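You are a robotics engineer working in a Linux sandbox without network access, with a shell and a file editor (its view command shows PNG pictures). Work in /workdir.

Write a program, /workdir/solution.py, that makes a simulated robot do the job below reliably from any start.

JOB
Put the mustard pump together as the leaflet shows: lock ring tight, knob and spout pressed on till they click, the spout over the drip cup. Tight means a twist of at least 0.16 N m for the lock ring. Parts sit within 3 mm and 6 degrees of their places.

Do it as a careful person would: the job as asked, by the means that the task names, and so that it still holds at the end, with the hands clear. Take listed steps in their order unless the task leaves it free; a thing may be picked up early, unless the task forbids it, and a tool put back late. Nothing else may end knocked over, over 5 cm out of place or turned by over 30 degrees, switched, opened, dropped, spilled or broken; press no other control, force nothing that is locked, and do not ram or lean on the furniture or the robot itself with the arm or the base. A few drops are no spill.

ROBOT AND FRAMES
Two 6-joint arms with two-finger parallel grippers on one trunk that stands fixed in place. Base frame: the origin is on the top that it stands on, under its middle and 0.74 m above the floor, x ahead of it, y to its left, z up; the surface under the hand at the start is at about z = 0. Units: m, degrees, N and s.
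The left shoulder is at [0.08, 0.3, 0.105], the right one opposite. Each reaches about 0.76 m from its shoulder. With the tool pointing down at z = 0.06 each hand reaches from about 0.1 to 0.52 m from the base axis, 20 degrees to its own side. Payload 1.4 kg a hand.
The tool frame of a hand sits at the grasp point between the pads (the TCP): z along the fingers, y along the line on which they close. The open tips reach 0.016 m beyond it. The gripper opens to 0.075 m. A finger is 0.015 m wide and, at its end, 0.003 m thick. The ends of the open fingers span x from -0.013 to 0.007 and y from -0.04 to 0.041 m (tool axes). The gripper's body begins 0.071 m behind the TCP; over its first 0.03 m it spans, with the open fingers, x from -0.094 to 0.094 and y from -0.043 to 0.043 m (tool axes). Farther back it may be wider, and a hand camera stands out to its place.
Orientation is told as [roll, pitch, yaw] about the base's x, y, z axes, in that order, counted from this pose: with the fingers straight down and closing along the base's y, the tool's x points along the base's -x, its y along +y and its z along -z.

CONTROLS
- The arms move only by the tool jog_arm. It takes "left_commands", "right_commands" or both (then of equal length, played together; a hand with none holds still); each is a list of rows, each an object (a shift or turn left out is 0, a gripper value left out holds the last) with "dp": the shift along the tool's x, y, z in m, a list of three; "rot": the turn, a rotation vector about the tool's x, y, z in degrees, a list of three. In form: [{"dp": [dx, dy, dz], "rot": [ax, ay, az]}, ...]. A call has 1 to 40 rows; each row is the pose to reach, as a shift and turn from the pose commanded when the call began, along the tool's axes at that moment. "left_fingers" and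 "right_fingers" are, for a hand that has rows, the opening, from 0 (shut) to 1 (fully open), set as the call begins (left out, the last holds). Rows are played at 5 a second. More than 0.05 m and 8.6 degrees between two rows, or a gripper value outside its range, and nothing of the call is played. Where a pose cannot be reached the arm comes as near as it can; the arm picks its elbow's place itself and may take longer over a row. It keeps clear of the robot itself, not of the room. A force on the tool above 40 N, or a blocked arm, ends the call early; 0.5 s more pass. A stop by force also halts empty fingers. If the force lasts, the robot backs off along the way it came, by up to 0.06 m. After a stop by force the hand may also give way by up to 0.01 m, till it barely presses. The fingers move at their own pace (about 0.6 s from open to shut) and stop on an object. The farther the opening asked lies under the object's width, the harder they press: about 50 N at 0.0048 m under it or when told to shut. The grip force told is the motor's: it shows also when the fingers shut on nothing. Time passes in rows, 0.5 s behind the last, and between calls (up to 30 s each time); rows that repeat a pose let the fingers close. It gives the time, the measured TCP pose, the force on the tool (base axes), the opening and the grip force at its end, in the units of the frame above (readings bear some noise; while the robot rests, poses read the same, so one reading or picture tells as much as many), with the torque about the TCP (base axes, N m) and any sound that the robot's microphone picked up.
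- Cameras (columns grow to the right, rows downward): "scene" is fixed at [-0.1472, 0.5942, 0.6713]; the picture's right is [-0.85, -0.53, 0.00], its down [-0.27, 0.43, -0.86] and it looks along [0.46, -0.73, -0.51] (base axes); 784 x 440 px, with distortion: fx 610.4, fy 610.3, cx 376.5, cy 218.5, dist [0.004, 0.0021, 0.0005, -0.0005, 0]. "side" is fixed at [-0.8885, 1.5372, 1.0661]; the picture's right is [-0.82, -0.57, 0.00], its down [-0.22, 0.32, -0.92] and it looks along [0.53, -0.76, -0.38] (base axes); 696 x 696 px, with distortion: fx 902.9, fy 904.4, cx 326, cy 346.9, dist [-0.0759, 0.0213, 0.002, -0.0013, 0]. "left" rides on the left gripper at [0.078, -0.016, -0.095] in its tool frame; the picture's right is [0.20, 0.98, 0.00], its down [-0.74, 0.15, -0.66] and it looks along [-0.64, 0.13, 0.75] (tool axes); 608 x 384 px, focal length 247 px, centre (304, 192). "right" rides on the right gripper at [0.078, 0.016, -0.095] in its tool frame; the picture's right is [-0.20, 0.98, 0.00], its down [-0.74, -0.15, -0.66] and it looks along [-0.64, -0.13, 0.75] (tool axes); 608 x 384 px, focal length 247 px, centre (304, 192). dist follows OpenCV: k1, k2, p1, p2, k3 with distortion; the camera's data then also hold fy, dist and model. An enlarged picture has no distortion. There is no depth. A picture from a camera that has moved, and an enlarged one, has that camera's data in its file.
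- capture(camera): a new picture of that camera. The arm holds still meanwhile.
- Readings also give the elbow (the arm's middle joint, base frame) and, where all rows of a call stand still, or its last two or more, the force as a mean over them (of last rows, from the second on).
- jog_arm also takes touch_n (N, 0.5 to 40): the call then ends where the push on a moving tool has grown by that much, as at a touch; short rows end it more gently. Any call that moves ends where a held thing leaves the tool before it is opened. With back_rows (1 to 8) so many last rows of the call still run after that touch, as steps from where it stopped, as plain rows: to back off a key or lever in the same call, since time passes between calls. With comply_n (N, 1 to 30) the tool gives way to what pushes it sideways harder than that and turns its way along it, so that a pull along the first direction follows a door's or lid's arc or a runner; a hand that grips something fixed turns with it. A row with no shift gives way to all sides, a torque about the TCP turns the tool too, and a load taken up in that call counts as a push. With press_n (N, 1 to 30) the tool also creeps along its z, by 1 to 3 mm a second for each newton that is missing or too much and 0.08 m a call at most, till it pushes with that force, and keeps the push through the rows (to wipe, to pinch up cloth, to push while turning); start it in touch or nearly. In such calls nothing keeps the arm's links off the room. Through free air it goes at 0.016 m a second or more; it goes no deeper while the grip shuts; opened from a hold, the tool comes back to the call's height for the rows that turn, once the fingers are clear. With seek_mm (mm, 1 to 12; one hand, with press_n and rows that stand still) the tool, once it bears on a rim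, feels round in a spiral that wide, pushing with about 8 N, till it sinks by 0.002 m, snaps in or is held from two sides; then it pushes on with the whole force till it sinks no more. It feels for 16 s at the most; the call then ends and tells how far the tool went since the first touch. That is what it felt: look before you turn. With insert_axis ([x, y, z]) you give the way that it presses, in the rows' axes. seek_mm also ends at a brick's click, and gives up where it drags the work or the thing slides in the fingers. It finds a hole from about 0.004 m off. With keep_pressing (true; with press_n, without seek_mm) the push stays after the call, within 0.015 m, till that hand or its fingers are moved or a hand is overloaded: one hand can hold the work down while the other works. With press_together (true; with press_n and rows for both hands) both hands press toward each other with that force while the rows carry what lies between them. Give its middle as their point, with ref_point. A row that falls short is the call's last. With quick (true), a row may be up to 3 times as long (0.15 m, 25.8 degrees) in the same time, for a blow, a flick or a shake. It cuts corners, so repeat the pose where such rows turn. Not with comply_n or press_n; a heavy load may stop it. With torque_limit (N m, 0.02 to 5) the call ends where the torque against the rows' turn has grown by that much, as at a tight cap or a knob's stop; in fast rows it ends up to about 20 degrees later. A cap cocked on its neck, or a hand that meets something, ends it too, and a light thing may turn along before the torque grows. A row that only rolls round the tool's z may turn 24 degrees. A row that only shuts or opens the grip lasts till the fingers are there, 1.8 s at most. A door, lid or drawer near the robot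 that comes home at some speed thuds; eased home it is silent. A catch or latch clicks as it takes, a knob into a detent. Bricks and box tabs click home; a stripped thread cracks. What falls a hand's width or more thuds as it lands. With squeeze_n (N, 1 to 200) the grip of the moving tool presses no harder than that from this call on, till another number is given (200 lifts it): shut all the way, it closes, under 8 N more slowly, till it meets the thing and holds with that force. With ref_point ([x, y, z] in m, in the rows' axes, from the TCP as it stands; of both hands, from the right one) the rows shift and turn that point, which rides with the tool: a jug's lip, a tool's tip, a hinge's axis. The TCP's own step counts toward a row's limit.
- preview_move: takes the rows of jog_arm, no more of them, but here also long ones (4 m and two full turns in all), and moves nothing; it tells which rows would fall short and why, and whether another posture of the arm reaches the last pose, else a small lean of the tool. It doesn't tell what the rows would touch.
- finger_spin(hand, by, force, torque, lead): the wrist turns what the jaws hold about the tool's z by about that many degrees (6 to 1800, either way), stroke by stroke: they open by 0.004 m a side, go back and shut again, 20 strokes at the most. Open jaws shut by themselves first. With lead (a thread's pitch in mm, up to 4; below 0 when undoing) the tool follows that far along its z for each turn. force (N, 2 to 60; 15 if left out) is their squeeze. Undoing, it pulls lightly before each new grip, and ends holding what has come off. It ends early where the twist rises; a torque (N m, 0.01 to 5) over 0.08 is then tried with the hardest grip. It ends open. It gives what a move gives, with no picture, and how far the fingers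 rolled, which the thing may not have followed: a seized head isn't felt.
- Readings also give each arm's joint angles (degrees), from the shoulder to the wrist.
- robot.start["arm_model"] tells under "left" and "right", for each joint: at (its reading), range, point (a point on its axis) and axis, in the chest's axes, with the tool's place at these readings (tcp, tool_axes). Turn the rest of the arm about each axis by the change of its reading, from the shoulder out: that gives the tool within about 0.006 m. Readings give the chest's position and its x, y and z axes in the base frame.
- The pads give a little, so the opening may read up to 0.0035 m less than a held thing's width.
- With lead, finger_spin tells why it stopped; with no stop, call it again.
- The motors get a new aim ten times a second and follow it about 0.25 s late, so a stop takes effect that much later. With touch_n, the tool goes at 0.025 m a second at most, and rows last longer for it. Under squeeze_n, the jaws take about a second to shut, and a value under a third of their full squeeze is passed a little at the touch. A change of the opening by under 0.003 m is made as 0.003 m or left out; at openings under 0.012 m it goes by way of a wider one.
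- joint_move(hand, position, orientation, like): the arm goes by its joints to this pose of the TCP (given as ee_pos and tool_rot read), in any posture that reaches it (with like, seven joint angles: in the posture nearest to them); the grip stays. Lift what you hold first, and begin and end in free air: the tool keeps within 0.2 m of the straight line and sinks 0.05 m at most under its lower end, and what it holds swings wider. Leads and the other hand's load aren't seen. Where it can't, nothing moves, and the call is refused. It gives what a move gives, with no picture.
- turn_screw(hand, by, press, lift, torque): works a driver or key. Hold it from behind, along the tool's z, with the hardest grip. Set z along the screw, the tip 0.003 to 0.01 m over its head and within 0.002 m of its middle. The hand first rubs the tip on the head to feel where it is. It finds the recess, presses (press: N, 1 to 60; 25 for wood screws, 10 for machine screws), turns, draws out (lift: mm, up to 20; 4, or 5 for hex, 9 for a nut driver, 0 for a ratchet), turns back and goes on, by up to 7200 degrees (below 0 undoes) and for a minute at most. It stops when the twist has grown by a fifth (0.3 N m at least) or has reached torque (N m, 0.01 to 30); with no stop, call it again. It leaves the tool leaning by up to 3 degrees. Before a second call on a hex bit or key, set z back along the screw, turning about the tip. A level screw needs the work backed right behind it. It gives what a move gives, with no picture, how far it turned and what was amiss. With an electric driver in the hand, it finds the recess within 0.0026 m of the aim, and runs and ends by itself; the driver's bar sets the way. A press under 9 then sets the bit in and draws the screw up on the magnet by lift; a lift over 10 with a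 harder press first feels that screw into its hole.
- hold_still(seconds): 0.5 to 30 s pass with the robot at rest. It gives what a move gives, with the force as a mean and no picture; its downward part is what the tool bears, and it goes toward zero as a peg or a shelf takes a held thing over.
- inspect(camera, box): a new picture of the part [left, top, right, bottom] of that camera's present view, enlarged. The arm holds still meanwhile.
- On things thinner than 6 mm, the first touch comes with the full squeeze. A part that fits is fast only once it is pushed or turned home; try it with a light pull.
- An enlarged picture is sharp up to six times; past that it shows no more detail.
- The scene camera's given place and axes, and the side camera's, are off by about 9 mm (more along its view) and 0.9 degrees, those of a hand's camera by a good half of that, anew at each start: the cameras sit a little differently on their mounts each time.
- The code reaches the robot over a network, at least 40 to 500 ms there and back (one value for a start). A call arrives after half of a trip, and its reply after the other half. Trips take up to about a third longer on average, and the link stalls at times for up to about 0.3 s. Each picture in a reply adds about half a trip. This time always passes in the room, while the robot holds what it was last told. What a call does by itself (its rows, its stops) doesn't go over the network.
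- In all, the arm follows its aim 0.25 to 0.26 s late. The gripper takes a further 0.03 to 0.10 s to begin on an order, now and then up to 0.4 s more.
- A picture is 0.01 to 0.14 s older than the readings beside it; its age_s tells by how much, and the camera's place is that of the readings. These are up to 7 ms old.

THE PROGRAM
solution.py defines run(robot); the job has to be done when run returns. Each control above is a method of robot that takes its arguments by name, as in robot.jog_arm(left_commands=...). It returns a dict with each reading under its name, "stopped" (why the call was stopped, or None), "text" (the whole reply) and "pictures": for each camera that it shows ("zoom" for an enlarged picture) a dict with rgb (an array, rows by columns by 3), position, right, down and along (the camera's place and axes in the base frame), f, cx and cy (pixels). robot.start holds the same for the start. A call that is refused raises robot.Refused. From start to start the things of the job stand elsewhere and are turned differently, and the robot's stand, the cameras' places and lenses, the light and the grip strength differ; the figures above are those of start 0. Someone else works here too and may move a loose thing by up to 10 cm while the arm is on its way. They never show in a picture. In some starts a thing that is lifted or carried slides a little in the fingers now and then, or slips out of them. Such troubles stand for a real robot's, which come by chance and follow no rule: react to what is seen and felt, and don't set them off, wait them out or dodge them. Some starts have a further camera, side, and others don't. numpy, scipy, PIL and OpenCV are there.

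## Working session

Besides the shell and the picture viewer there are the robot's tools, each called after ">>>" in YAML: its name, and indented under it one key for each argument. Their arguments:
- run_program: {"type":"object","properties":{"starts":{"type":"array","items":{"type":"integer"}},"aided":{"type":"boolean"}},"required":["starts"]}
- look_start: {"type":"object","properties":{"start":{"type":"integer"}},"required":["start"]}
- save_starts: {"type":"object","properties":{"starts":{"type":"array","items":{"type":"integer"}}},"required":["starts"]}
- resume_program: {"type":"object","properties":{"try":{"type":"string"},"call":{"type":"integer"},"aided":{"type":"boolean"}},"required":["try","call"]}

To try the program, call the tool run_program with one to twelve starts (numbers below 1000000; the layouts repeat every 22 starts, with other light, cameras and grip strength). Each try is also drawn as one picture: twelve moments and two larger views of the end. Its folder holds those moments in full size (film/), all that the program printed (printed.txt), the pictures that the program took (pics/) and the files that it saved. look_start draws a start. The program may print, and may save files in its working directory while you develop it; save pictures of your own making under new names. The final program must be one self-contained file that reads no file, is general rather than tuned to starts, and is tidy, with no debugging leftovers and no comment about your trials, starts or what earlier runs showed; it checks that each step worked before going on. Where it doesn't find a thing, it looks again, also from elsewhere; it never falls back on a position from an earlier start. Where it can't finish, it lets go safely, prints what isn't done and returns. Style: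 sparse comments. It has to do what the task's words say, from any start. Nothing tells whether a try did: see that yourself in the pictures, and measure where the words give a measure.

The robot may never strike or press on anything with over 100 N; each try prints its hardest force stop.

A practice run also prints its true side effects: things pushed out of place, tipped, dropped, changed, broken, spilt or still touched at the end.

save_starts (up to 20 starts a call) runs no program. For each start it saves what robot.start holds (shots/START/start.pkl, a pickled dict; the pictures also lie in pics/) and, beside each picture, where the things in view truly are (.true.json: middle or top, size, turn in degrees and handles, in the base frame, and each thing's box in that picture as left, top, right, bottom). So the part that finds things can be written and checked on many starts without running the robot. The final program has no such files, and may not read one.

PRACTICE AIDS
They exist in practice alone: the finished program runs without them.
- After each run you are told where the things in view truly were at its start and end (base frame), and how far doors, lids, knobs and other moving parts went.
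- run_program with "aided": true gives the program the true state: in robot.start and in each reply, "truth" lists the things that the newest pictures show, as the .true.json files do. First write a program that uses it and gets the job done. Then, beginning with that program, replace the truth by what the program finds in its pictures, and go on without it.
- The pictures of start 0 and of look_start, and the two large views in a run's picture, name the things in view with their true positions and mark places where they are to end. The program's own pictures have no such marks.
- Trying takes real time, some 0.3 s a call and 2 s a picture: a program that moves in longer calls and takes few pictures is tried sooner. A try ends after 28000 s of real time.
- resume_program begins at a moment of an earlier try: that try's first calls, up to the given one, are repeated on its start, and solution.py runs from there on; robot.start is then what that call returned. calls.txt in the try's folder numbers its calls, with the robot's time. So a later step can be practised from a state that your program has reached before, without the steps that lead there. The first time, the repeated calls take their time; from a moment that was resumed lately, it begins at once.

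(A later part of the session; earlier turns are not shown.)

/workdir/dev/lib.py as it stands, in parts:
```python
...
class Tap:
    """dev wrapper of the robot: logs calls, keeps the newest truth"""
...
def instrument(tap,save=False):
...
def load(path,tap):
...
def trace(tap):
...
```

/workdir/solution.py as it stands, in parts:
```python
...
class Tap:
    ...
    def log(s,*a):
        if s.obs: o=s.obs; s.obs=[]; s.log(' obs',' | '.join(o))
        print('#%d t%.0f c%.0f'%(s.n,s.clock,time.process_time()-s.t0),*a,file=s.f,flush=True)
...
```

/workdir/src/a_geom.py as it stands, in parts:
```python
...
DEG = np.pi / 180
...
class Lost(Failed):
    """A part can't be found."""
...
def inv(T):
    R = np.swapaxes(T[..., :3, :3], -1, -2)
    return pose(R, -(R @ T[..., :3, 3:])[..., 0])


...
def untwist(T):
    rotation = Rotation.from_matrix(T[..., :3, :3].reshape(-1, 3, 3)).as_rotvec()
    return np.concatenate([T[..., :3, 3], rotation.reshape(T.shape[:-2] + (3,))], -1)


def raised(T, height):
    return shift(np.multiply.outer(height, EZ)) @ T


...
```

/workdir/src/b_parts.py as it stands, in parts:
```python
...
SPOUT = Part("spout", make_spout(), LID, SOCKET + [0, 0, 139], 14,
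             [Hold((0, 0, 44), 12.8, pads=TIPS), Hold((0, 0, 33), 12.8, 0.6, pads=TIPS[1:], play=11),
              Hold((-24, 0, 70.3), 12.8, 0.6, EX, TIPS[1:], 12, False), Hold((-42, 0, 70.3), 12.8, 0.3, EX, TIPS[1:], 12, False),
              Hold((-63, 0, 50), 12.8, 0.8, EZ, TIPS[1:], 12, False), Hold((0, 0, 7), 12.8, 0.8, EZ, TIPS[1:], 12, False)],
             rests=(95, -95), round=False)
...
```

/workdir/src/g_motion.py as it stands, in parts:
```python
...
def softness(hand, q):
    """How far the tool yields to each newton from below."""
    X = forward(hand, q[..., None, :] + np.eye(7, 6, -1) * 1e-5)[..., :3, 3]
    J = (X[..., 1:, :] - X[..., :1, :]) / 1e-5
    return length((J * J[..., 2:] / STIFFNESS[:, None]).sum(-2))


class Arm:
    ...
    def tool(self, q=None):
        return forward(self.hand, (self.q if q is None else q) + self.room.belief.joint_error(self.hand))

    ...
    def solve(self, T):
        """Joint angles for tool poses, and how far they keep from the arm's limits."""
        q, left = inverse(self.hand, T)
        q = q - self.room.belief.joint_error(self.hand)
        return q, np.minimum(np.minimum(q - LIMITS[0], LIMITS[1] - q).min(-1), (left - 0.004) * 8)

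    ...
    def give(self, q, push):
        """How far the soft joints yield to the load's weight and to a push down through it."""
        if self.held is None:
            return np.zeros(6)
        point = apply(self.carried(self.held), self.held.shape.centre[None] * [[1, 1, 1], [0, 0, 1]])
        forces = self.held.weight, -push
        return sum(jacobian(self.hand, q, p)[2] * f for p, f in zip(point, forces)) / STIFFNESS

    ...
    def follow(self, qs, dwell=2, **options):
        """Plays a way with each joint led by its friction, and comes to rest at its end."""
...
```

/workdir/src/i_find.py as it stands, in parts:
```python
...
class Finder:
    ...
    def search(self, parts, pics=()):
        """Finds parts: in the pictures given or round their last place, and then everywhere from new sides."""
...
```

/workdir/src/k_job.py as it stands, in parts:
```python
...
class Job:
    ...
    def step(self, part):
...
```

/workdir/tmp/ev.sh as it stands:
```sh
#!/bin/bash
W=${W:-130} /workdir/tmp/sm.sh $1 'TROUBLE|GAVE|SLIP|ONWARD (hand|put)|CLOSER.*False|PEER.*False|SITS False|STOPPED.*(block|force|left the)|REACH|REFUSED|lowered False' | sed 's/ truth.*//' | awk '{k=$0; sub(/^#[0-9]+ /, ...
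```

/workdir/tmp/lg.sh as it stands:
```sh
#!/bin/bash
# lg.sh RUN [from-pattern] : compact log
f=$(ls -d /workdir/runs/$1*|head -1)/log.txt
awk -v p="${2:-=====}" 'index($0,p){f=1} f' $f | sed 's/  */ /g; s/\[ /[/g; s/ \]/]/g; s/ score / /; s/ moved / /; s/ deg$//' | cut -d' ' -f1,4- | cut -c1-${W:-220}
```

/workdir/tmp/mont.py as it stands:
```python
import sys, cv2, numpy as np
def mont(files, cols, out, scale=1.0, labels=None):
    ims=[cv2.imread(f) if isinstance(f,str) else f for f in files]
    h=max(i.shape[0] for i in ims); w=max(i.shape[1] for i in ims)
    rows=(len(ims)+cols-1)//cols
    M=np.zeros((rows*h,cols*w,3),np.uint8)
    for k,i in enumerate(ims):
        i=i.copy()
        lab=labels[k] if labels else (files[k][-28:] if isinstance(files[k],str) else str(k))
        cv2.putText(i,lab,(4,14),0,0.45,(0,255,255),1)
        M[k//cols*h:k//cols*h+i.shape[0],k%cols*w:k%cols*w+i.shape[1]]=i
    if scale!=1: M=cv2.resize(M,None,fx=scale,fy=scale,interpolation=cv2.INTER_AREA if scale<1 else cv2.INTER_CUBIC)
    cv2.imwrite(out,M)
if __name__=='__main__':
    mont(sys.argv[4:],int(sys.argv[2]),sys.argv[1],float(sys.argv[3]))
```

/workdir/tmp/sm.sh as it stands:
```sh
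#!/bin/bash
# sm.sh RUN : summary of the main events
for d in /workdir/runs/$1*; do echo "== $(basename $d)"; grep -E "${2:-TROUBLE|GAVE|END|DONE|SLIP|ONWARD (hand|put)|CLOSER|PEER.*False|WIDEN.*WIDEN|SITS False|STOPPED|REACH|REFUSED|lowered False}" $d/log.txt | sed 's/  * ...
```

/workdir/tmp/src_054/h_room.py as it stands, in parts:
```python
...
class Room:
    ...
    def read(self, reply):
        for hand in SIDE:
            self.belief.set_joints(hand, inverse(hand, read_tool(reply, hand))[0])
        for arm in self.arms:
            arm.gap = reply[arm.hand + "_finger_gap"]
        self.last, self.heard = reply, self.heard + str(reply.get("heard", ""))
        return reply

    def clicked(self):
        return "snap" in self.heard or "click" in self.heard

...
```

>>> run_program:
  starts: [234,243,252,256,259,263]

```text
start 234: the program ran to its end; ended at 1091 s after 473 calls; force stops 0; side effects: none; picture: runs/060_start234/film.png
truly, at the start (base frame, m): drip cup middle [0.497, -0.378, 0.028], turned -5.0 degrees; pump lid middle [0.452, 0.085, 0.029], turned 9.0 degrees; pump barrel middle [0.147, -0.034, 0.018], turned -52.0 degrees; valve ball middle [0.29, -0.27, 0.03], turned 90.0 degrees; pump spring middle [0.39, -0.03, 0.057], turned -90.0 degrees; pump plunger middle [0.429, -0.05, 0.052], turned 38.0 degrees; lock ring middle [0.298, -0.477, 0.018], turned -34.0 degrees; pump knob middle [0.408, -0.394, 0.028], turned -115.0 degrees; pump spout middle [0.388, -0.325, 0.051], turned -90.0 degrees; red napkin middle [0.481, 0.326, 0.018], its own corners [[0.499, 0.319, 0.008], [0.533, 0.245, 0.01], [0.459, 0.211, 0.001], [0.379, 0.428, 0.001]], 33% lying open; mustard well middle [0.34, -0.155, 0.077],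 turned -90.0 degrees; clothes peg middle [0.26, 0.295, 0.006], turned -90.0 degrees; blue drying board middle [0.375, -0.155, 0.019], turned -90.0 degrees; blue peg tin middle [0.27, 0.39, 0.015], turned -90.0 degrees; pump leaflet middle [0.648, -0.157, 0.133], turned -90.0 degrees; green fry carton middle [0.37, 0.59, 0.012], turned -90.0 degrees
truly, at the end (base frame, m): drip cup middle [0.27, -0.155, 0.04], turned 45.0 degrees; pump lid middle [0.375, -0.155, 0.151], turned -91.0 degrees; pump barrel middle [0.393, -0.155, 0.112], turned -97.0 degrees; valve ball middle [0.393, -0.155, 0.061], turned 92.0 degrees; pump spring middle [0.393, -0.156, 0.104], turned -70.0 degrees; pump plunger middle [0.394, -0.155, 0.189], turned 68.0 degrees; lock ring middle [0.393, -0.155, 0.169], turned 23.0 degrees; pump knob middle [0.394, -0.155, 0.232], turned -105.0 degrees; pump spout middle [0.303, -0.154, 0.19], turned -90.0 degrees; green fry carton middle [0.37, 0.59, 0.012], turned -90.0 degrees; yellow t-shirt middle [0.341, -0.632, 0.032], its own corners (two of the hem, then the upper outer ends) [[0.345, -0.711, 0.001], [0.337, -0.639, 0.001], [0.439, -0.583, 0.001], [0.264, -0.687, 0.001]], the middle of its top edge [0.363, -0.548, 0.005], 21% lying open; pizza box lid flap middle [0.285, 0.675, 0.002], turned to 0.0 degrees (shut 90.0, open 0.0); red fry carton middle [0.21, 0.59, 0.012], turned -90.0 degrees; blue peg tin middle [0.27, 0.39, 0.015], turned -90.0 degrees; pizza box lid middle [0.285, 0.788, 0.002], turned to 0.0 degrees (shut 90.0, open 0.0); red napkin middle [0.481, 0.326, 0.018], its own corners [[0.499, 0.319, 0.008], [0.533, 0.245, 0.01], [0.459, 0.211, 0.001], [0.379, 0.428, 0.001]], 33% lying open
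truly, parts that move: pizza box lid flap turns from 90 (shut) to 0 (open) degrees: 0 at the start, 0 to 0 on the way, 0 at the end; pizza box lid turns from 90 (shut) to 0 (open) degrees: 0 at the start, 0 to 0 on the way, 0 at the end
left []

start 243: the program ran to its end; ended at 1062 s after 502 calls; force stops 0; side effects: none; picture: runs/060_start243/film.png
truly, at the start (base frame, m): drip cup middle [0.436, -0.462, 0.028], turned 138.0 degrees; pump lid middle [0.344, 0.044, 0.029], turned 159.0 degrees; pump barrel middle [0.147, -0.104, 0.018], turned -83.0 degrees; valve ball middle [0.29, -0.32, 0.03], turned 90.0 degrees; pump spring middle [0.39, -0.08, 0.057], turned -90.0 degrees; pump plunger middle [0.487, -0.221, 0.052], turned -120.0 degrees; lock ring middle [0.308, -0.537, 0.012], turned -2.0 degrees; pump knob middle [0.349, -0.461, 0.028], turned 81.0 degrees; pump spout middle [0.348, -0.4, 0.021], turned -76.0 degrees; red napkin middle [0.481, 0.276, 0.018], its own corners [[0.499, 0.269, 0.008], [0.533, 0.195, 0.01], [0.459, 0.161, 0.001], [0.379, 0.378, 0.001]], 33% lying open; blue peg tin middle [0.27, 0.34, 0.015], turned -90.0 degrees; clothes peg middle [0.26, 0.245, 0.006], turned -90.0 degrees; mustard well middle [0.34, -0.206, 0.077], turned -90.0 degrees; blue drying board middle [0.375, -0.205, 0.019], turned -90.0 degrees; green fry carton middle [0.37, 0.54, 0.012], turned -90.0 degrees; yellow t-shirt middle [0.341, -0.682, 0.032], its own corners (two of the hem, then the upper outer ends) [[0.345, -0.761, 0.001], [0.337, -0.689, 0.001], [0.439, -0.633, 0.001], [0.264, -0.737, 0.001]], the middle of its top edge [0.363, -0.598, 0.005], 21% lying open
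truly, at the end (base frame, m): drip cup middle [0.271, -0.206, 0.04], turned 156.0 degrees; pump lid middle [0.375, -0.205, 0.151], turned -89.0 degrees; pump barrel middle [0.392, -0.205, 0.112], turned 64.0 degrees; pump spring middle [0.392, -0.205, 0.104], turned -80.0 degrees; pump plunger middle [0.393, -0.205, 0.189], turned -145.0 degrees; lock ring middle [0.393, -0.205, 0.169], turned 57.0 degrees; pump knob middle [0.393, -0.205, 0.233], turned 148.0 degrees; pump spout middle [0.303, -0.206, 0.19], turned -90.0 degrees; green fry carton middle [0.37, 0.54, 0.012], turned -90.0 degrees; yellow t-shirt middle [0.341, -0.682, 0.032], its own corners (two of the hem, then the upper outer ends) [[0.345, -0.761, 0.001], [0.337, -0.689, 0.001], [0.439, -0.633, 0.001], [0.264, -0.737, 0.001]], the middle of its top edge [0.363, -0.598, 0.005], 21% lying open; pizza box lid flap middle [0.285, 0.625, 0.002], turned to 0.0 degrees (shut 90.0, open 0.0); pizza box left lid wing middle [0.393, 0.735, 0.002], turned to 0.0 degrees (shut 90.0, open 0.0); red fry carton middle [0.21, 0.54, 0.012], turned -90.0 degrees; pizza box lid middle [0.285, 0.738, 0.002], turned to 0.0 degrees (shut 90.0, open 0.0); pizza box right lid wing middle [0.177, 0.735, 0.002], turned to 0.0 degrees (shut 90.0, open 0.0); pizza box left back ear middle [0.403, 0.857, 0.002], turned to 0.0 degrees (shut 90.0, open 0.0)
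truly, parts that move: pizza box lid flap turns from 90 (shut) to 0 (open) degrees: 0 at the start, 0 to 0 on the way, 0 at the end; pizza box left lid wing turns from 90 (shut) to 0 (open) degrees: 0 at the start, 0 to 0 on the way, 0 at the end; pizza box lid turns from 90 (shut) to 0 (open) degrees: 0 at the start, 0 to 0 on the way, 0 at the end; pizza box right lid wing turns from 90 (shut) to 0 (open) degrees: 0 at the start, 0 to 0 on the way, 0 at the end; pizza box left back ear turns from 90 (shut) to 0 (open) degrees: 0 at the start, 0 to 0 on the way, 0 at the end
left []

start 252: the program ran to its end; ended at 1142 s after 546 calls; force stops 0; side effects: none; picture: runs/060_start252/film.png
truly, at the start (base frame, m): drip cup middle [0.403, -0.399, 0.028], turned -108.0 degrees; pump lid middle [0.38, 0.051, 0.029], turned -85.0 degrees; pump barrel middle [0.088, -0.065, 0.018], turned -84.0 degrees; valve ball middle [0.24, -0.32, 0.03], turned 90.0 degrees; pump spring middle [0.34, -0.08, 0.057], turned -90.0 degrees; pump plunger middle [0.459, -0.566, 0.01], turned -6.0 degrees; lock ring middle [0.268, -0.514, 0.021], turned 149.0 degrees; pump knob middle [0.467, -0.334, 0.028], turned 104.0 degrees; pump spout middle [0.333, -0.325, 0.021], turned 103.0 degrees; red napkin middle [0.431, 0.276, 0.018], its own corners [[0.449, 0.269, 0.008], [0.483, 0.195, 0.01], [0.409, 0.161, 0.001], [0.329, 0.378, 0.001]], 33% lying open; mustard well middle [0.29, -0.205, 0.077], turned -90.0 degrees; blue drying board middle [0.325, -0.205, 0.019], turned -90.0 degrees; blue peg tin middle [0.22, 0.34, 0.015], turned -90.0 degrees; pump leaflet middle [0.61, -0.205, 0.133], turned -90.0 degrees; clothes peg middle [0.21, 0.245,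 0.006], turned -90.0 degrees; green fry carton middle [0.32, 0.54, 0.012], turned -90.0 degrees
truly, at the end (base frame, m): drip cup middle [0.221, -0.205, 0.04], turned 121.0 degrees; pump lid middle [0.325, -0.205, 0.151], turned -90.0 degrees; pump barrel middle [0.344, -0.204, 0.112], turned 5.0 degrees; valve ball middle [0.344, -0.204, 0.061], turned 64.0 degrees; pump spring middle [0.344, -0.204, 0.104], turned -89.0 degrees; pump plunger middle [0.344, -0.204, 0.189], turned -120.0 degrees; lock ring middle [0.343, -0.205, 0.169], turned -147.0 degrees; pump knob middle [0.344, -0.204, 0.233], turned 123.0 degrees; pump spout middle [0.253, -0.203, 0.19], turned -93.0 degrees; green fry carton middle [0.32, 0.54, 0.012], turned -90.0 degrees; yellow t-shirt middle [0.291, -0.682, 0.032], its own corners (two of the hem, then the upper outer ends) [[0.295, -0.761, 0.001], [0.287, -0.689, 0.001], [0.389, -0.633, 0.001], [0.214, -0.737, 0.001]], the middle of its top edge [0.313, -0.598, 0.005], 21% lying open; pizza box left lid wing middle [0.343, 0.735, 0.002], turned to 0.0 degrees (shut 90.0, open 0.0); pizza box lid flap middle [0.235, 0.625, 0.002], turned to 0.0 degrees (shut 90.0, open 0.0); pizza box lid middle [0.235, 0.738, 0.002], turned to 0.0 degrees (shut 90.0, open 0.0); red fry carton middle [0.16, 0.54, 0.012], turned -90.0 degrees; blue peg tin middle [0.22, 0.34, 0.015], turned -90.0 degrees
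truly, parts that move: pizza box left lid wing turns from 90 (shut) to 0 (open) degrees: 0 at the start, 0 to 0 on the way, 0 at the end; pizza box lid flap turns from 90 (shut) to 0 (open) degrees: 0 at the start, 0 to 0 on the way, 0 at the end; pizza box lid turns from 90 (shut) to 0 (open) degrees: 0 at the start, 0 to 0 on the way, 0 at the end; pizza box left back ear turns from 90 (shut) to 0 (open) degrees: 0 at the start, 0 to 0 on the way, 0 at the end
left []

start 256: the program ran to its end; ended at 1162 s after 522 calls; force stops 0; side effects: none; picture: runs/060_start256/film.png
truly, at the start (base frame, m): drip cup middle [0.497, -0.378, 0.028], turned -5.0 degrees; pump lid middle [0.452, 0.085, 0.029], turned 9.0 degrees; pump barrel middle [0.147, -0.034, 0.018], turned -52.0 degrees; valve ball middle [0.29, -0.27, 0.03], turned 90.0 degrees; pump spring middle [0.39, -0.03, 0.057], turned -90.0 degrees; pump plunger middle [0.429, -0.05, 0.052], turned 38.0 degrees; lock ring middle [0.298, -0.477, 0.018], turned -34.0 degrees; pump knob middle [0.408, -0.394, 0.028], turned -115.0 degrees; pump spout middle [0.388, -0.325, 0.051], turned -90.0 degrees; red napkin middle [0.481, 0.326, 0.018], its own corners [[0.499, 0.319, 0.008], [0.533, 0.245, 0.01], [0.459, 0.211, 0.001], [0.379, 0.428, 0.001]], 33% lying open; mustard well middle [0.34, -0.155, 0.077], turned -90.0 degrees; clothes peg middle [0.26, 0.295, 0.006], turned -90.0 degrees; blue drying board middle [0.375, -0.155, 0.019], turned -90.0 degrees; blue peg tin middle [0.27, 0.39, 0.015], turned -90.0 degrees; pump leaflet middle [0.648, -0.157, 0.133], turned -90.0 degrees; green fry carton middle [0.37, 0.59, 0.012], turned -90.0 degrees
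truly, at the end (base frame, m): drip cup middle [0.269, -0.155, 0.04], turned 45.0 degrees; pump lid middle [0.375, -0.155, 0.151], turned -91.0 degrees; pump barrel middle [0.392, -0.155, 0.112], turned -95.0 degrees; valve ball middle [0.393, -0.155, 0.061], turned 84.0 degrees; pump spring middle [0.392, -0.154, 0.104], turned -83.0 degrees; pump plunger middle [0.393, -0.155, 0.189], turned 69.0 degrees; lock ring middle [0.393, -0.155, 0.169], turned 22.0 degrees; pump knob middle [0.393, -0.155, 0.232], turned -105.0 degrees; pump spout middle [0.302, -0.154, 0.19], turned -91.0 degrees; yellow t-shirt middle [0.341, -0.632, 0.032], its own corners (two of the hem, then the upper outer ends) [[0.345, -0.711, 0.001], [0.337, -0.639, 0.001], [0.439, -0.583, 0.001], [0.264, -0.687, 0.001]], the middle of its top edge [0.363, -0.548, 0.005], 21% lying open; blue peg tin middle [0.27, 0.39, 0.015], turned -90.0 degrees; red napkin middle [0.481, 0.326, 0.018], its own corners [[0.499, 0.319, 0.008], [0.533, 0.245, 0.01], [0.459, 0.211, 0.001], [0.379, 0.428, 0.001]], 33% lying open; clothes peg middle [0.26, 0.295, 0.006], turned -90.0 degrees
truly, parts that move: pizza box lid flap turns from 90 (shut) to 0 (open) degrees: 0 at the start, 0 to 0 on the way, 0 at the end; pizza box lid turns from 90 (shut) to 0 (open) degrees: 0 at the start, 0 to 0 on the way, 0 at the end; pizza box left lid wing turns from 90 (shut) to 0 (open) degrees: 0 at the start, 0 to 0 on the way, 0 at the end
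Trying the barrel again: the barrel is not where it was
left []

start 259: the program ran to its end; ended at 1126 s after 568 calls; force stops 0; side effects: none; picture: runs/060_start259/film.png
truly, at the start (base frame, m): drip cup middle [0.511, -0.218, 0.028], turned -55.0 degrees; pump lid middle [0.48, 0.145, 0.026], turned 91.0 degrees; pump barrel middle [0.161, 0.091, 0.018], turned 69.0 degrees; valve ball middle [0.29, -0.27, 0.03], turned 90.0 degrees; pump spring middle [0.39, -0.03, 0.057], turned -90.0 degrees; pump plunger middle [0.565, -0.101, 0.035], turned -128.0 degrees; lock ring middle [0.323, -0.484, 0.012], turned 34.0 degrees; pump knob middle [0.483, -0.36, 0.028], turned -63.0 degrees; pump spout middle [0.41, -0.277, 0.021], turned 26.0 degrees; red napkin middle [0.481, 0.326, 0.018], its own corners [[0.499, 0.319, 0.008], [0.533, 0.245, 0.01], [0.459, 0.211, 0.001], [0.379, 0.428, 0.001]], 33% lying open; mustard well middle [0.34, -0.155, 0.077], turned -90.0 degrees; clothes peg middle [0.26, 0.295, 0.006], turned -90.0 degrees; blue drying board middle [0.375, -0.155, 0.019], turned -90.0 degrees; blue peg tin middle [0.27, 0.39, 0.015], turned -90.0 degrees; pump leaflet middle [0.664, -0.188, 0.133], turned -89.0 degrees; green fry carton middle [0.37, 0.59, 0.012], turned -90.0 degrees
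truly, at the end (base frame, m): drip cup middle [0.271, -0.155, 0.04], turned -165.0 degrees; pump lid middle [0.375, -0.155, 0.151], turned -91.0 degrees; pump barrel middle [0.393, -0.155, 0.112], turned -3.0 degrees; valve ball middle [0.393, -0.155, 0.061], turned 105.0 degrees; pump spring middle [0.392, -0.156, 0.104], turned -84.0 degrees; pump plunger middle [0.393, -0.155, 0.189], turned -115.0 degrees; lock ring middle [0.393, -0.155, 0.169], turned 90.0 degrees; pump knob middle [0.393, -0.155, 0.232], turned -34.0 degrees; pump spout middle [0.303, -0.154, 0.19], turned -91.0 degrees; yellow t-shirt middle [0.341, -0.632, 0.032], its own corners (two of the hem, then the upper outer ends) [[0.345, -0.711, 0.001], [0.337, -0.639, 0.001], [0.439, -0.583, 0.001], [0.264, -0.687, 0.001]], the middle of its top edge [0.363, -0.548, 0.005], 21% lying open; blue peg tin middle [0.27, 0.39, 0.015], turned -90.0 degrees; red napkin middle [0.481, 0.326, 0.018], its own corners [[0.499, 0.319, 0.008], [0.533, 0.245, 0.01], [0.459, 0.211, 0.001], [0.379, 0.428, 0.001]], 33% lying open; clothes peg middle [0.26, 0.295, 0.006], turned -90.0 degrees
truly, parts that move: pizza box lid flap turns from 90 (shut) to 0 (open) degrees: 0 at the start, 0 to 0 on the way, 0 at the end; pizza box left lid wing turns from 90 (shut) to 0 (open) degrees: 0 at the start, 0 to 0 on the way, 0 at the end; pizza box lid turns from 90 (shut) to 0 (open) degrees: 0 at the start, 0 to 0 on the way, 0 at the end; pizza box right lid wing turns from 90 (shut) to 0 (open) degrees: 0 at the start, 0 to 0 on the way, 0 at the end; pizza box back wall turns from 90 (shut) to 0 (open) degrees: -0 at the start, -0 to -0 on the way, -0 at the end
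Trying the barrel again: the right arm was stopped: out of reach
Trying the barrel again: the right arm was stopped: out of reach
left []

start 263: the program ran to its end; ended at 1162 s after 571 calls; force stops 0; side effects: none; picture: runs/060_start263/film.png
truly, at the start (base frame, m): drip cup middle [0.371, -0.423, 0.028], turned 11.0 degrees; pump lid middle [0.45, 0.042, 0.029], turned 57.0 degrees; pump barrel middle [0.138, -0.069, 0.018], turned 90.0 degrees; valve ball middle [0.29, -0.32, 0.03], turned 90.0 degrees; pump spring middle [0.39, -0.08, 0.057], turned -90.0 degrees; pump plunger middle [0.511, -0.124, 0.052], turned -75.0 degrees; lock ring middle [0.272, -0.517, 0.02], turned -33.0 degrees; pump knob middle [0.356, -0.497, 0.028], turned 94.0 degrees; pump spout middle [0.411, -0.326, 0.021], turned -107.0 degrees; red napkin middle [0.481, 0.276, 0.018], its own corners [[0.499, 0.269, 0.008], [0.533, 0.195, 0.01], [0.459, 0.161, 0.001], [0.379, 0.378, 0.001]], 33% lying open; blue peg tin middle [0.27, 0.34, 0.015], turned -90.0 degrees; clothes peg middle [0.26, 0.245, 0.006], turned -90.0 degrees; mustard well middle [0.341, -0.208, 0.077], turned -88.0 degrees; blue drying board middle [0.375, -0.205, 0.019], turned -90.0 degrees; green fry carton middle [0.37, 0.54, 0.012], turned -90.0 degrees; yellow t-shirt middle [0.341, -0.682, 0.032], its own corners (two of the hem, then the upper outer ends) [[0.345, -0.761, 0.001], [0.337, -0.689, 0.001], [0.439, -0.633, 0.001], [0.264, -0.737, 0.001]], the middle of its top edge [0.363, -0.598, 0.005], 21% lying open
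truly, at the end (base frame, m): drip cup middle [0.271, -0.21, 0.04], turned 33.0 degrees; pump lid middle [0.375, -0.207, 0.151], turned -89.0 degrees; pump barrel middle [0.393, -0.206, 0.112], turned -10.0 degrees; pump spring middle [0.394, -0.205, 0.104], turned -88.0 degrees; pump plunger middle [0.394, -0.206, 0.189], turned -63.0 degrees; lock ring middle [0.393, -0.206, 0.169], turned 4.0 degrees; pump knob middle [0.394, -0.206, 0.233], turned 135.0 degrees; pump spout middle [0.303, -0.208, 0.19], turned -88.0 degrees; green fry carton middle [0.37, 0.54, 0.012], turned -90.0 degrees; yellow t-shirt middle [0.341, -0.682, 0.032], its own corners (two of the hem, then the upper outer ends) [[0.345, -0.761, 0.001], [0.337, -0.689, 0.001], [0.439, -0.633, 0.001], [0.264, -0.737, 0.001]], the middle of its top edge [0.363, -0.598, 0.005], 21% lying open; pizza box lid flap middle [0.285, 0.625, 0.002], turned to 0.0 degrees (shut 90.0, open 0.0); pizza box left lid wing middle [0.393, 0.735, 0.002], turned to 0.0 degrees (shut 90.0, open 0.0); red fry carton middle [0.21, 0.54, 0.012], turned -90.0 degrees; pizza box lid middle [0.285, 0.738, 0.002], turned to 0.0 degrees (shut 90.0, open 0.0); pizza box right lid wing middle [0.177, 0.735, 0.002], turned to 0.0 degrees (shut 90.0, open 0.0); blue peg tin middle [0.27, 0.34, 0.015], turned -90.0 degrees
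truly, parts that move: pizza box lid flap turns from 90 (shut) to 0 (open) degrees: 0 at the start, 0 to 0 on the way, 0 at the end; pizza box left lid wing turns from 90 (shut) to 0 (open) degrees: 0 at the start, 0 to 0 on the way, 0 at the end; pizza box lid turns from 90 (shut) to 0 (open) degrees: 0 at the start, 0 to 0 on the way, 0 at the end; pizza box right lid wing turns from 90 (shut) to 0 (open) degrees: 0 at the start, 0 to 0 on the way, 0 at the end
Trying the spout again: the spout is not seen in its place
left []
```

```bash
cd /workdir; W=150 tmp/ev.sh 060; for s in 234 243 252 256 259 263; do echo $s $(grep -h SITS runs/060_start$s/log.txt | awk '{print $5,$7,$9}' | uniq | tr '\n' '|'); done
```

```text
== 060_start234
#214 SLIP [-1.45 -.75 -8.72] .82/406 .87/426 ev 2764
#473 t1091 c102
== 060_start243
#98 SLIP [-.31 -1.58 .38] .43/238 .49/238 ev 41
#453 ONWARD hand_over 8.1
#502 t1062 c97
== 060_start252
#96 SLIP [-1. -.42 -2.14] .43/258 .52/275 ev 125
#127 ONWARD hand_over 4.2
#217 SLIP [.5 -.03 -7.15] .81/404 .88/423 ev 1638
#255 ONWARD hand_over 5.9
#488 ONWARD hand_over 7.9
#546 t1142 c123
== 060_start256
#118 TROUBLE Failed the barrel is not where it was None
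#522 t1162 c136
== 060_start259
#104 ONWARD put_down 4.9
#145 SLIP [-1.46 -2.05 .36] .61/245 .66/246 ev 68
#167 REACH arm can: row 3 (row 3: the arm would meet the robot's body; short by .004 m and .0 degrees)
#167 TROUBLE Stopped the right arm was stopped: out of reach None
#182 REACH arm can: row 5 (row 5: the arm would meet the robot's body; short by .004 m and .0 degrees)
#182 TROUBLE Stopped the right arm was stopped: out of reach None
#352 SLIP [2.46 .84 -6.28] .47/104 .97/109 ev 1266
#502 ONWARD hand_over 8.4
#568 t1126 c124
== 060_start263
#418 ONWARD put_down 9.7
#474 STOPPED stopped in row 4 (left hand): the arm was blocked; the commanded pose is now the measured 
#476 STOPPED stopped in row 7 (left hand): the arm was blocked; the commanded pose is now the measured 
   x2
#480 STOPPED stopped in row 8 (left hand): the arm was blocked; the commanded pose is now the measured 
   x2
#484 STOPPED stopped in row 21 (left hand): the arm was blocked; the commanded pose is now the measured
#492 SITS False aside 12.8 h .3
#492 TROUBLE Failed the spout is not seen in its place None
#497 SITS False aside 1.9 h 2.4
#515 SLIP [.91 -3.12 2.69] .76/158 .86/159 ev 63
#545 STOPPED stopped in row 4 (left hand): the arm was blocked; the commanded pose is now the measured 
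#547 STOPPED stopped in row 7 (left hand): the arm was blocked; the commanded pose is now the measured 
   x2
#551 STOPPED stopped in row 8 (left hand): the arm was blocked; the commanded pose is now the measured 
   x2
#555 STOPPED stopped in row 9 (left hand): the arm was blocked; the commanded pose is now the measured 
#557 STOPPED stopped in row 21 (left hand): the arm was blocked; the commanded pose is now the measured
#571 t1162 c115
234 True 0.5 -0.3|True 1.3 -0.5|True 0.7 -0.1|True 1.2 -0.3|True 1.8 0.0|True 0.7 0.0|True 0.5 9.3|True 0.1 0.3|True 0.5 -0.2|
243 True 1.1 -0.7|True 0.7 -0.1|True 0.9 0.1|True 0.8 0.7|True 1.7 0.0|True 0.8 -0.1|True 0.8 9.2|True 0.2 0.2|True 0.4 -0.2|
252 True 0.5 -1.4|True 0.8 -1.0|True 0.3 0.0|True 0.9 -0.3|True 1.7 0.0|True 1.3 0.2|True 1.4 8.9|True 0.1 -0.0|True 3.5 3.5|
256 True 0.9 -1.1|True 0.5 -0.6|True 0.7 -0.0|True 0.4 -0.3|True 3.5 0.0|True 0.7 0.5|True 0.2 8.6|True 0.1 0.2|True 0.9 -0.2|
259 True 0.9 -0.1|True 0.9 -0.5|True 0.9 0.7|True 1.2 -0.3|True 2.2 -0.0|True 0.8 -0.6|True 0.8 9.8|True 0.1 0.5|True 1.6 -0.3|
263 True 1.0 -0.7|True 0.7 -0.8|True 0.9 0.4|True 0.5 -0.5|True 3.8 -0.1|True 1.3 -0.1|True 1.2 9.0|True 0.3 -0.0|False 12.8 0.3|False 1.9 2.4|True 0.8 0.6|
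```

View /workdir/runs/060_start263/film.png

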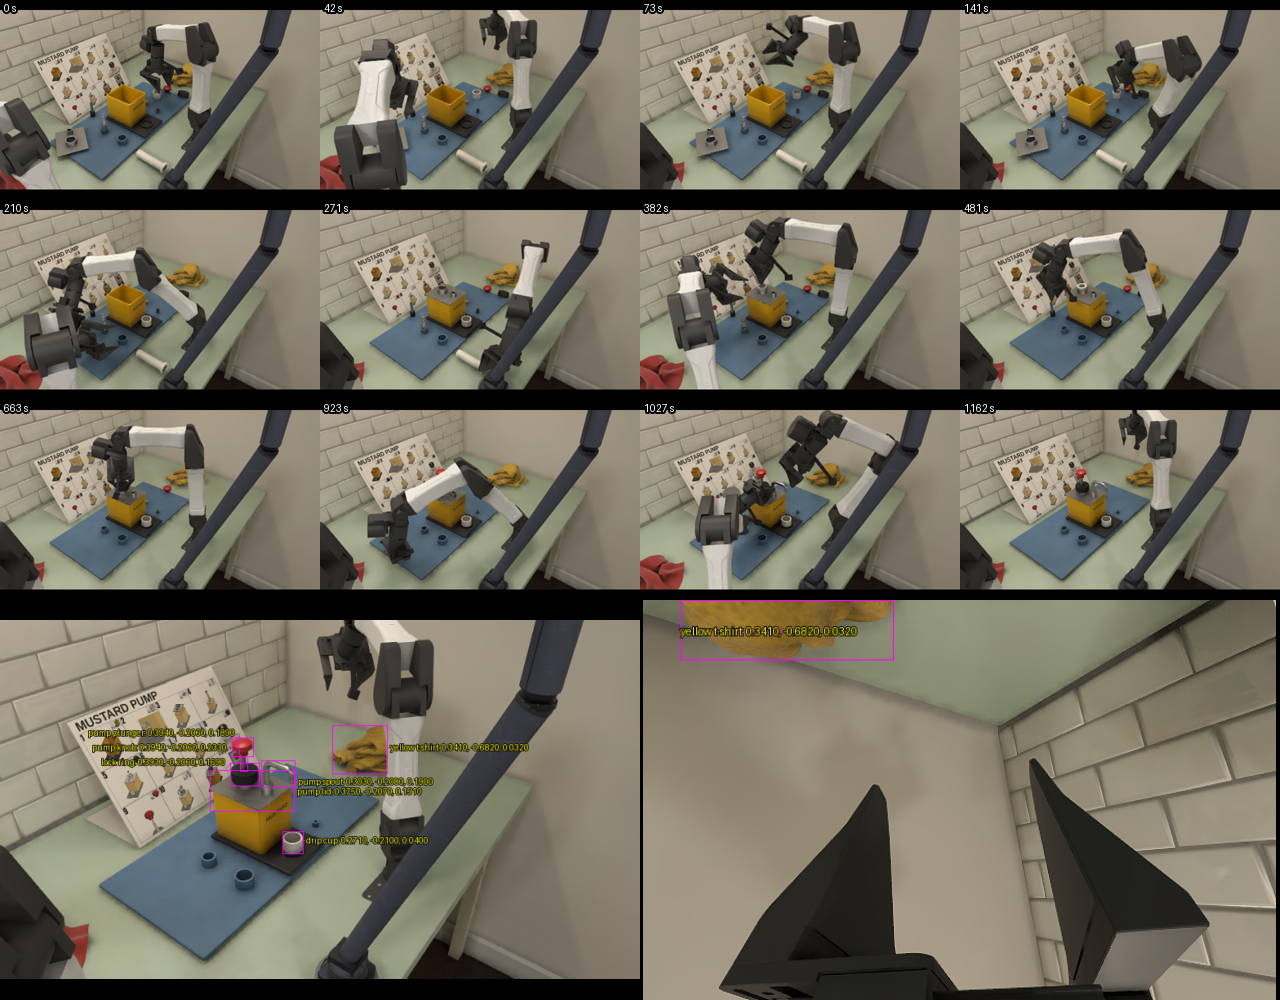

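```bash
cd /workdir; W=190 tmp/lg.sh 060_start263 | awk '{n=substr($1,2)+0} n>=405&&n<=575' | grep -v ' obs ' | head -90
```

```text
#405 travel r [-23 20 93 76 82 83] [0.97 -0.35 2.03]
#410 settle r [1.22 -0.31 0.04] off [-0.1 0.1 -0.2 0.1 0. -0.]
#413 settle r [-1.01 0.17 -0.55] off [-0. 0. -0.1 0. -0.2 -0.]
#415 glide r z 33.1 [-0.5 0.32 -0.13] F [-2.7, 0.7, -0.1] T [-0.01, -0.03, -0.03]
#416 grip r 12.5 59.3
#417 glide r z 78.1 [-1.75 0.6 -2.99] F [0.4, 0.9, -0.6] T [-0.02, -0.01, -0.03]
#418 SAVED s_held418
#418 ONWARD put_down 9.7
#419 travel l [-40 15 65 60 90 0] [1.51 -0.76 -2.65]
#421 travel r [57 39 67 60 96 -107] [-2.21 -1.12 -0.12]
#426 settle r [0.02 0.31 0.05] off [-0.1 0.2 -0.5 0. -0. -0.]
#427 glide r z 32.3 [-0.35 0.61 1.52] F [-0.2, -0.4, -0.4] T [-0.01, 0.02, -0.05]
#429 grip r 23.4 0.0
#430 glide r z 82.6 [0.9 -0.62 -4.82] F [-2.2, -2.9, -2.4] T [0.07, 0.0, 0.04]
#430 GRASP spout left 1 tilt 10 [382.6 92.5 25.0] yaw 72.7 lean 95.1
#432 travel r [-40 15 65 60 90 0] [1.38 -1.71 -4.89]
#433 travel l [25 38 63 75 82 10] [-1.16 0.84 2.74]
#438 settle l [0.65 -1.08 -1.28] off [-0.1 0.4 -0.7 0.2 -0.1 -0.]
#440 settle l [-0.01 -0.48 0.8] off [-0.1 0.5 -0.8 0.3 -0. 0.1]
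#442 glide l z 33.5 [1.02 -0.57 0.79] F [2.1, -1.1, 0.4] T [0.04, 0.03, 0.0]
#443 grip l 11.7 59.0
#444 glide l z 79.4 [-0.33 -0.32 -2.4] F [-1.9, 1.4, -1.4] T [0.02, -0.02, -0.01]
#445 SAVED s_held445
#445 ONWARD place 4.7
#446 travel l [48 29 101 -53 40 9] [0.81 -1.46 -0.36]
#447 travel r [43 -31 98 80 113 21] [0.39 -1.23 -0.89]
#453 settle l [-0.21 -0.51 1.48] off [-0.2 0.3 -0.2 -0.1 -0. -0.]
#457 settle l [-0.03 -0.12 0.23] off [-0.2 0.3 -0.1 -0.1 -0. 0.]
#460 settle l [0.18 -0.38 0.31] off [-0.2 0.3 -0.1 -0.2 -0.1 0.1]
#463 settle l [0.13 -0.13 0.37] off [-0.2 0.4 -0.1 -0.3 -0.1 0.1]
#465 lower aside 2.1 h 19.3 end 0.0
#466 glide l z 188.3 [-0.19 -0. 7.31] F [0.4, -1.3, 2.1] T [0.07, -0.01, -0.03]
#468 glide l z 177.3 [1.58 -0.53 6.91] F [-1.1, -0.1, 1.8] T [0.01, 0.0, -0.01]
#468 lowered True aside 2.6 h 2.8
#474 STOPPED stopped in row 4 (left hand): the arm was blocked; the commanded pose is now the measured 
#476 STOPPED stopped in row 7 (left hand): the arm was blocked; the commanded pose is now the measured 
#478 STOPPED stopped in row 7 (left hand): the arm was blocked; the commanded pose is now the measured 
#480 STOPPED stopped in row 8 (left hand): the arm was blocked; the commanded pose is now the measured 
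#482 STOPPED stopped in row 8 (left hand): the arm was blocked; the commanded pose is now the measured 
#484 STOPPED stopped in row 21 (left hand): the arm was blocked; the commanded pose is now the measured
#486 glide l z 182.4 [1.13 -0.85 2.64] F [0.0, -0.8, -0.4] T [-0.07, 0.04, 0.04]
#488 grip l 23.4 0.0
#489 glide l z 175.5 [1.58 -0.71 -8.16] F [1.4, -1.7, -0.9] T [0.07, 0.04, -0.01]
#492 SITS False aside 12.8 h 0.3
#492 TROUBLE Failed the spout is not seen in its place None
#494 travel r [43 -31 98 80 113 20] [0. 0. 0.]
#495 travel l [-40 15 65 60 90 0] [2.4 -0.67 -7.52]
#497 SITS False aside 1.9 h 2.4
#497 GRASP spout left 0 tilt 96 [330.6 -208.7 152.1] yaw 1.3 lean 2.7
#498 travel l [58 13 127 -57 80 3] [2.01 0.61 0.68]
#503 settle l [-0.43 1.38 8.23] off [-0.1 -0. -0.1 -0.4 -0.2 -0.] dq [0. -0.6 0.1 0.1 0.2 0.1] q [53. 20. 119. -58. 64. 2.] [-2.2, 0.7, 0.1]
#506 settle l [0.21 0.2 -0.13] off [0. 0.1 -0.1 -0.4 0. 0.]
#509 settle l [1.17 0.94 1.56] off [0.1 0.3 0. -0.5 -0. 0.]
#511 settle l [0.2 -0.04 0.13] off [0.1 0.2 0.1 -0.6 0.1 0.1]
#513 grip l 11.7 59.2
#514 glide l z 239.1 [0.72 0.04 -10.88] F [0.0, -1.1, -1.1] T [0.06, 0.05, -0.01]
#515 SLIP [0.91 -3.12 2.69] 0.76/158 0.86/159 ev 63
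#515 SAVED s_held515
#515 ONWARD place 4.9
#516 travel l [59 18 112 -47 81 1] [1.13 -1.92 -7.58]
#517 travel r [24 -34 100 75 94 3] [-0. -0.86 -0.88]
#523 settle l [0.5 0.69 1.18] off [0.2 -0. 0. -0.7 -0. 0.1]
#528 settle l [-1.08 -0.13 -1.83] off [0.1 -0.1 -0.2 -0.7 0.1 0.1]
#532 settle l [-0.01 0.11 -0.11] off [0.1 0. -0.1 -0.6 0.2 0.1]
#535 settle l [-0.04 0.17 -0.19] off [0. 0. -0.2 -0.7 0.2 0.1]
#537 lower aside 2.7 h 18.9 end 0.0
#538 glide l z 197.0 [-0.09 -0.11 7.57] F [-0.3, 1.5, 0.7] T [0.04, 0.0, -0.03]
#540 glide l z 186.0 [0.76 -0.18 7.99] F [0.5, 0.2, -0.7] T [-0.03, 0.01, 0.02]
#540 lowered True aside 1.7 h 3.9
#545 STOPPED stopped in row 4 (left hand): the arm was blocked; the commanded pose is now the measured 
#547 STOPPED stopped in row 7 (left hand): the arm was blocked; the commanded pose is now the measured 
#549 STOPPED stopped in row 7 (left hand): the arm was blocked; the commanded pose is now the measured 
#551 STOPPED stopped in row 8 (left hand): the arm was blocked; the commanded pose is now the measured 
#553 STOPPED stopped in row 8 (left hand): the arm was blocked; the commanded pose is now the measured 
#555 STOPPED stopped in row 9 (left hand): the arm was blocked; the commanded pose is now the measured 
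#557 STOPPED stopped in row 21 (left hand): the arm was blocked; the commanded pose is now the measured
#557 SOUND heard snap
#559 glide l z 190.9 [0.25 -0.74 2.64] F [1.1, -1.7, -1.9] T [-0.21, -0.08, 0.06]
#561 grip l 23.8 0.1
#562 glide l z 184.5 [0.95 -1.12 -1.] F [1.1, -2.0, 0.0] T [0.01, 0.01, -0.02]
#565 SITS True aside 0.8 h 0.6
#565 SITS True aside 0.8 h 0.6
#565 DONE spout [-41.6 0.7 138.6] yaw -0.1 lean 0.5 None
#565 SAVED s_spout
#568 travel l [-40 15 65 60 90 0] [1.51 -0.66 -4.13]
#571 travel r [-40 15 65 60 90 0] [0.54 -1. 2.27]
#571 END []
```

```bash
cd /workdir; for d in runs/05[0-6]_start* runs/060_start*; do [ -f $d/log.txt ] || continue; python3 - $d <<'P'
import sys,re
L=open(sys.argv[1]+'/log.txt').read().split('\n')
i=[k for k,l in enumerate(L) if '===== spout' in l]
if i:
    out=[];hand=None
    low=None
    for l in L[i[0]:]:
        m=re.search(r'GRASP spout (\w+) (\d) tilt (\d+)',l)
        if m: hand=m.group(1)[0]+m.group(2)+'t'+m.group(3)
        if 'lowered' in l: low=int(l.split()[0][1:]); out.append(hand+' low '+l.split()[4])
        if 'SOUND' in l and low: out.append('snd+%d'%(int(l.split()[0][1:])-low))
        if 'SITS' in l: out.append(' '.join(l.split()[3:]))
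    print(sys.argv[1][5:],' | '.join(out)[:200])
P
done
```

```text
050_start156 l0t87 low True | snd+6 | SITS True aside 2.8 h 1.0
050_start157 l0t85 low True | snd+6 | SITS True aside 1.1 h 0.0
050_start171 l0t104 low True | snd+6 | SITS True aside 0.8 h -0.1
050_start175 l0t5 low True | SITS False aside 3.2 h 1.0 | r0t25 low True | snd+6 | SITS True aside 0.9 h 0.0
050_start177 l1t102 low True | snd+6 | SITS True aside 1.8 h -0.0
050_start180 l1t28 low True | snd+6 | SITS True aside 0.4 h -0.3
053_start27 l1t105 low True | snd+6 | SITS True aside 0.6 h 0.1
053_start28 r1t43 low True | snd+5 | SITS True aside 0.6 h -0.2
056_start201 l0t66 low True | snd+6 | SITS True aside 2.2 h 0.2
056_start203 l0t96 low True | snd+6 | SITS True aside 0.6 h 0.3
056_start205 l1t78 low True | snd+5 | SITS True aside 1.3 h -0.1
056_start208 l1t82 low True | snd+6 | SITS True aside 1.5 h 1.8
056_start211 l0t98 low True | snd+6 | SITS True aside 1.4 h -0.1
056_start213 l0t66 low True | snd+6 | SITS True aside 2.4 h 0.4
056_start216 l1t55 low True | snd+6 | SITS True aside 0.4 h -0.0
056_start219 l0t2 low True | SITS False aside 2.6 h 0.4 | r0t25 low True | snd+5 | SITS True aside 0.5 h -0.0
060_start234 r1t45 low True | snd+4 | SITS True aside 0.5 h -0.2 | SITS True aside 0.5 h -0.2
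060_start243 l1t72 low True | snd+6 | SITS True aside 0.4 h -0.2 | SITS True aside 0.4 h -0.2
060_start252 l0t78 low True | snd+6 | SITS True aside 3.5 h 3.5 | SITS True aside 3.5 h 3.5
060_start256 r1t38 low True | snd+5 | SITS True aside 0.9 h -0.2 | SITS True aside 0.9 h -0.2
060_start259 l0t113 low True | snd+7 | SITS True aside 1.6 h -0.3 | SITS True aside 1.6 h -0.3
060_start263 l1t10 low True | SITS False aside 12.8 h 0.3 | SITS False aside 1.9 h 2.4 | l0t96 low True | snd+17 | SITS True aside 0.8 h 0.6 | SITS True aside 0.8 h 0.6
```

```bash
cd /workdir; sed -n '466,490p' runs/060_start263/calls.txt | cut -c1-260; cat > solution.py <<'P'
exec(open('/workdir/dev/lib.py').read())
def run(robot):
    tap=Tap(robot); instrument(tap,False); trace(tap); job=load('/workdir/runs/060_start263/s_held445.pkl',tap)
    def press(self, arm, part):
        room, start = self.room, arm.tool()
        level = lambda: raised(start, (arm.tool() - start)[2, 3])
        print('soft',softness(arm.hand,arm.q)*1e3,'q',arm.q/DEG)
        for push in range(5,33,3):
            if room.clicked(): break
            q=arm.solve(level()[None])[0]
            try: arm.follow(q,push=push); st=''
            except Stopped as e: st='STOP'
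            r=tap.last
            print(push,st,'F',r[arm.hand+'_ft_force'],'T',r[arm.hand+'_torque'],'give',arm.give(q[0],push)/DEG,'dq',(arm.q-q[0])/DEG,'d',untwist(arm.tool()@inv(start))[3:]/DEG,(arm.tool()-start)[:3,3]*1e3,room.heard)
            if st: print(r['text'][:900])
        raise Lost('end')
    Job.press=press
    try: job.step(SPOUT)
    except Lost: pass
P
```

```text
466 989.4 s jog_arm
467 996.7 s jog_arm
468 999.1 s jog_arm
469 1000.5 s jog_arm
470 1001.9 s jog_arm
471 1003.4 s jog_arm
472 1004.8 s jog_arm
473 1006.1 s jog_arm
474 1008.0 s jog_arm
475 1008.8 s joint_move
476 1011.3 s jog_arm
477 1012.1 s joint_move
478 1014.5 s jog_arm
479 1015.3 s joint_move
480 1018.0 s jog_arm
481 1018.8 s joint_move
482 1021.4 s jog_arm
483 1022.2 s joint_move
484 1027.5 s jog_arm
485 1028.2 s joint_move
486 1029.8 s jog_arm
487 1030.6 s jog_arm
488 1032.3 s jog_arm
489 1035.1 s jog_arm
490 1035.2 s inspect
```

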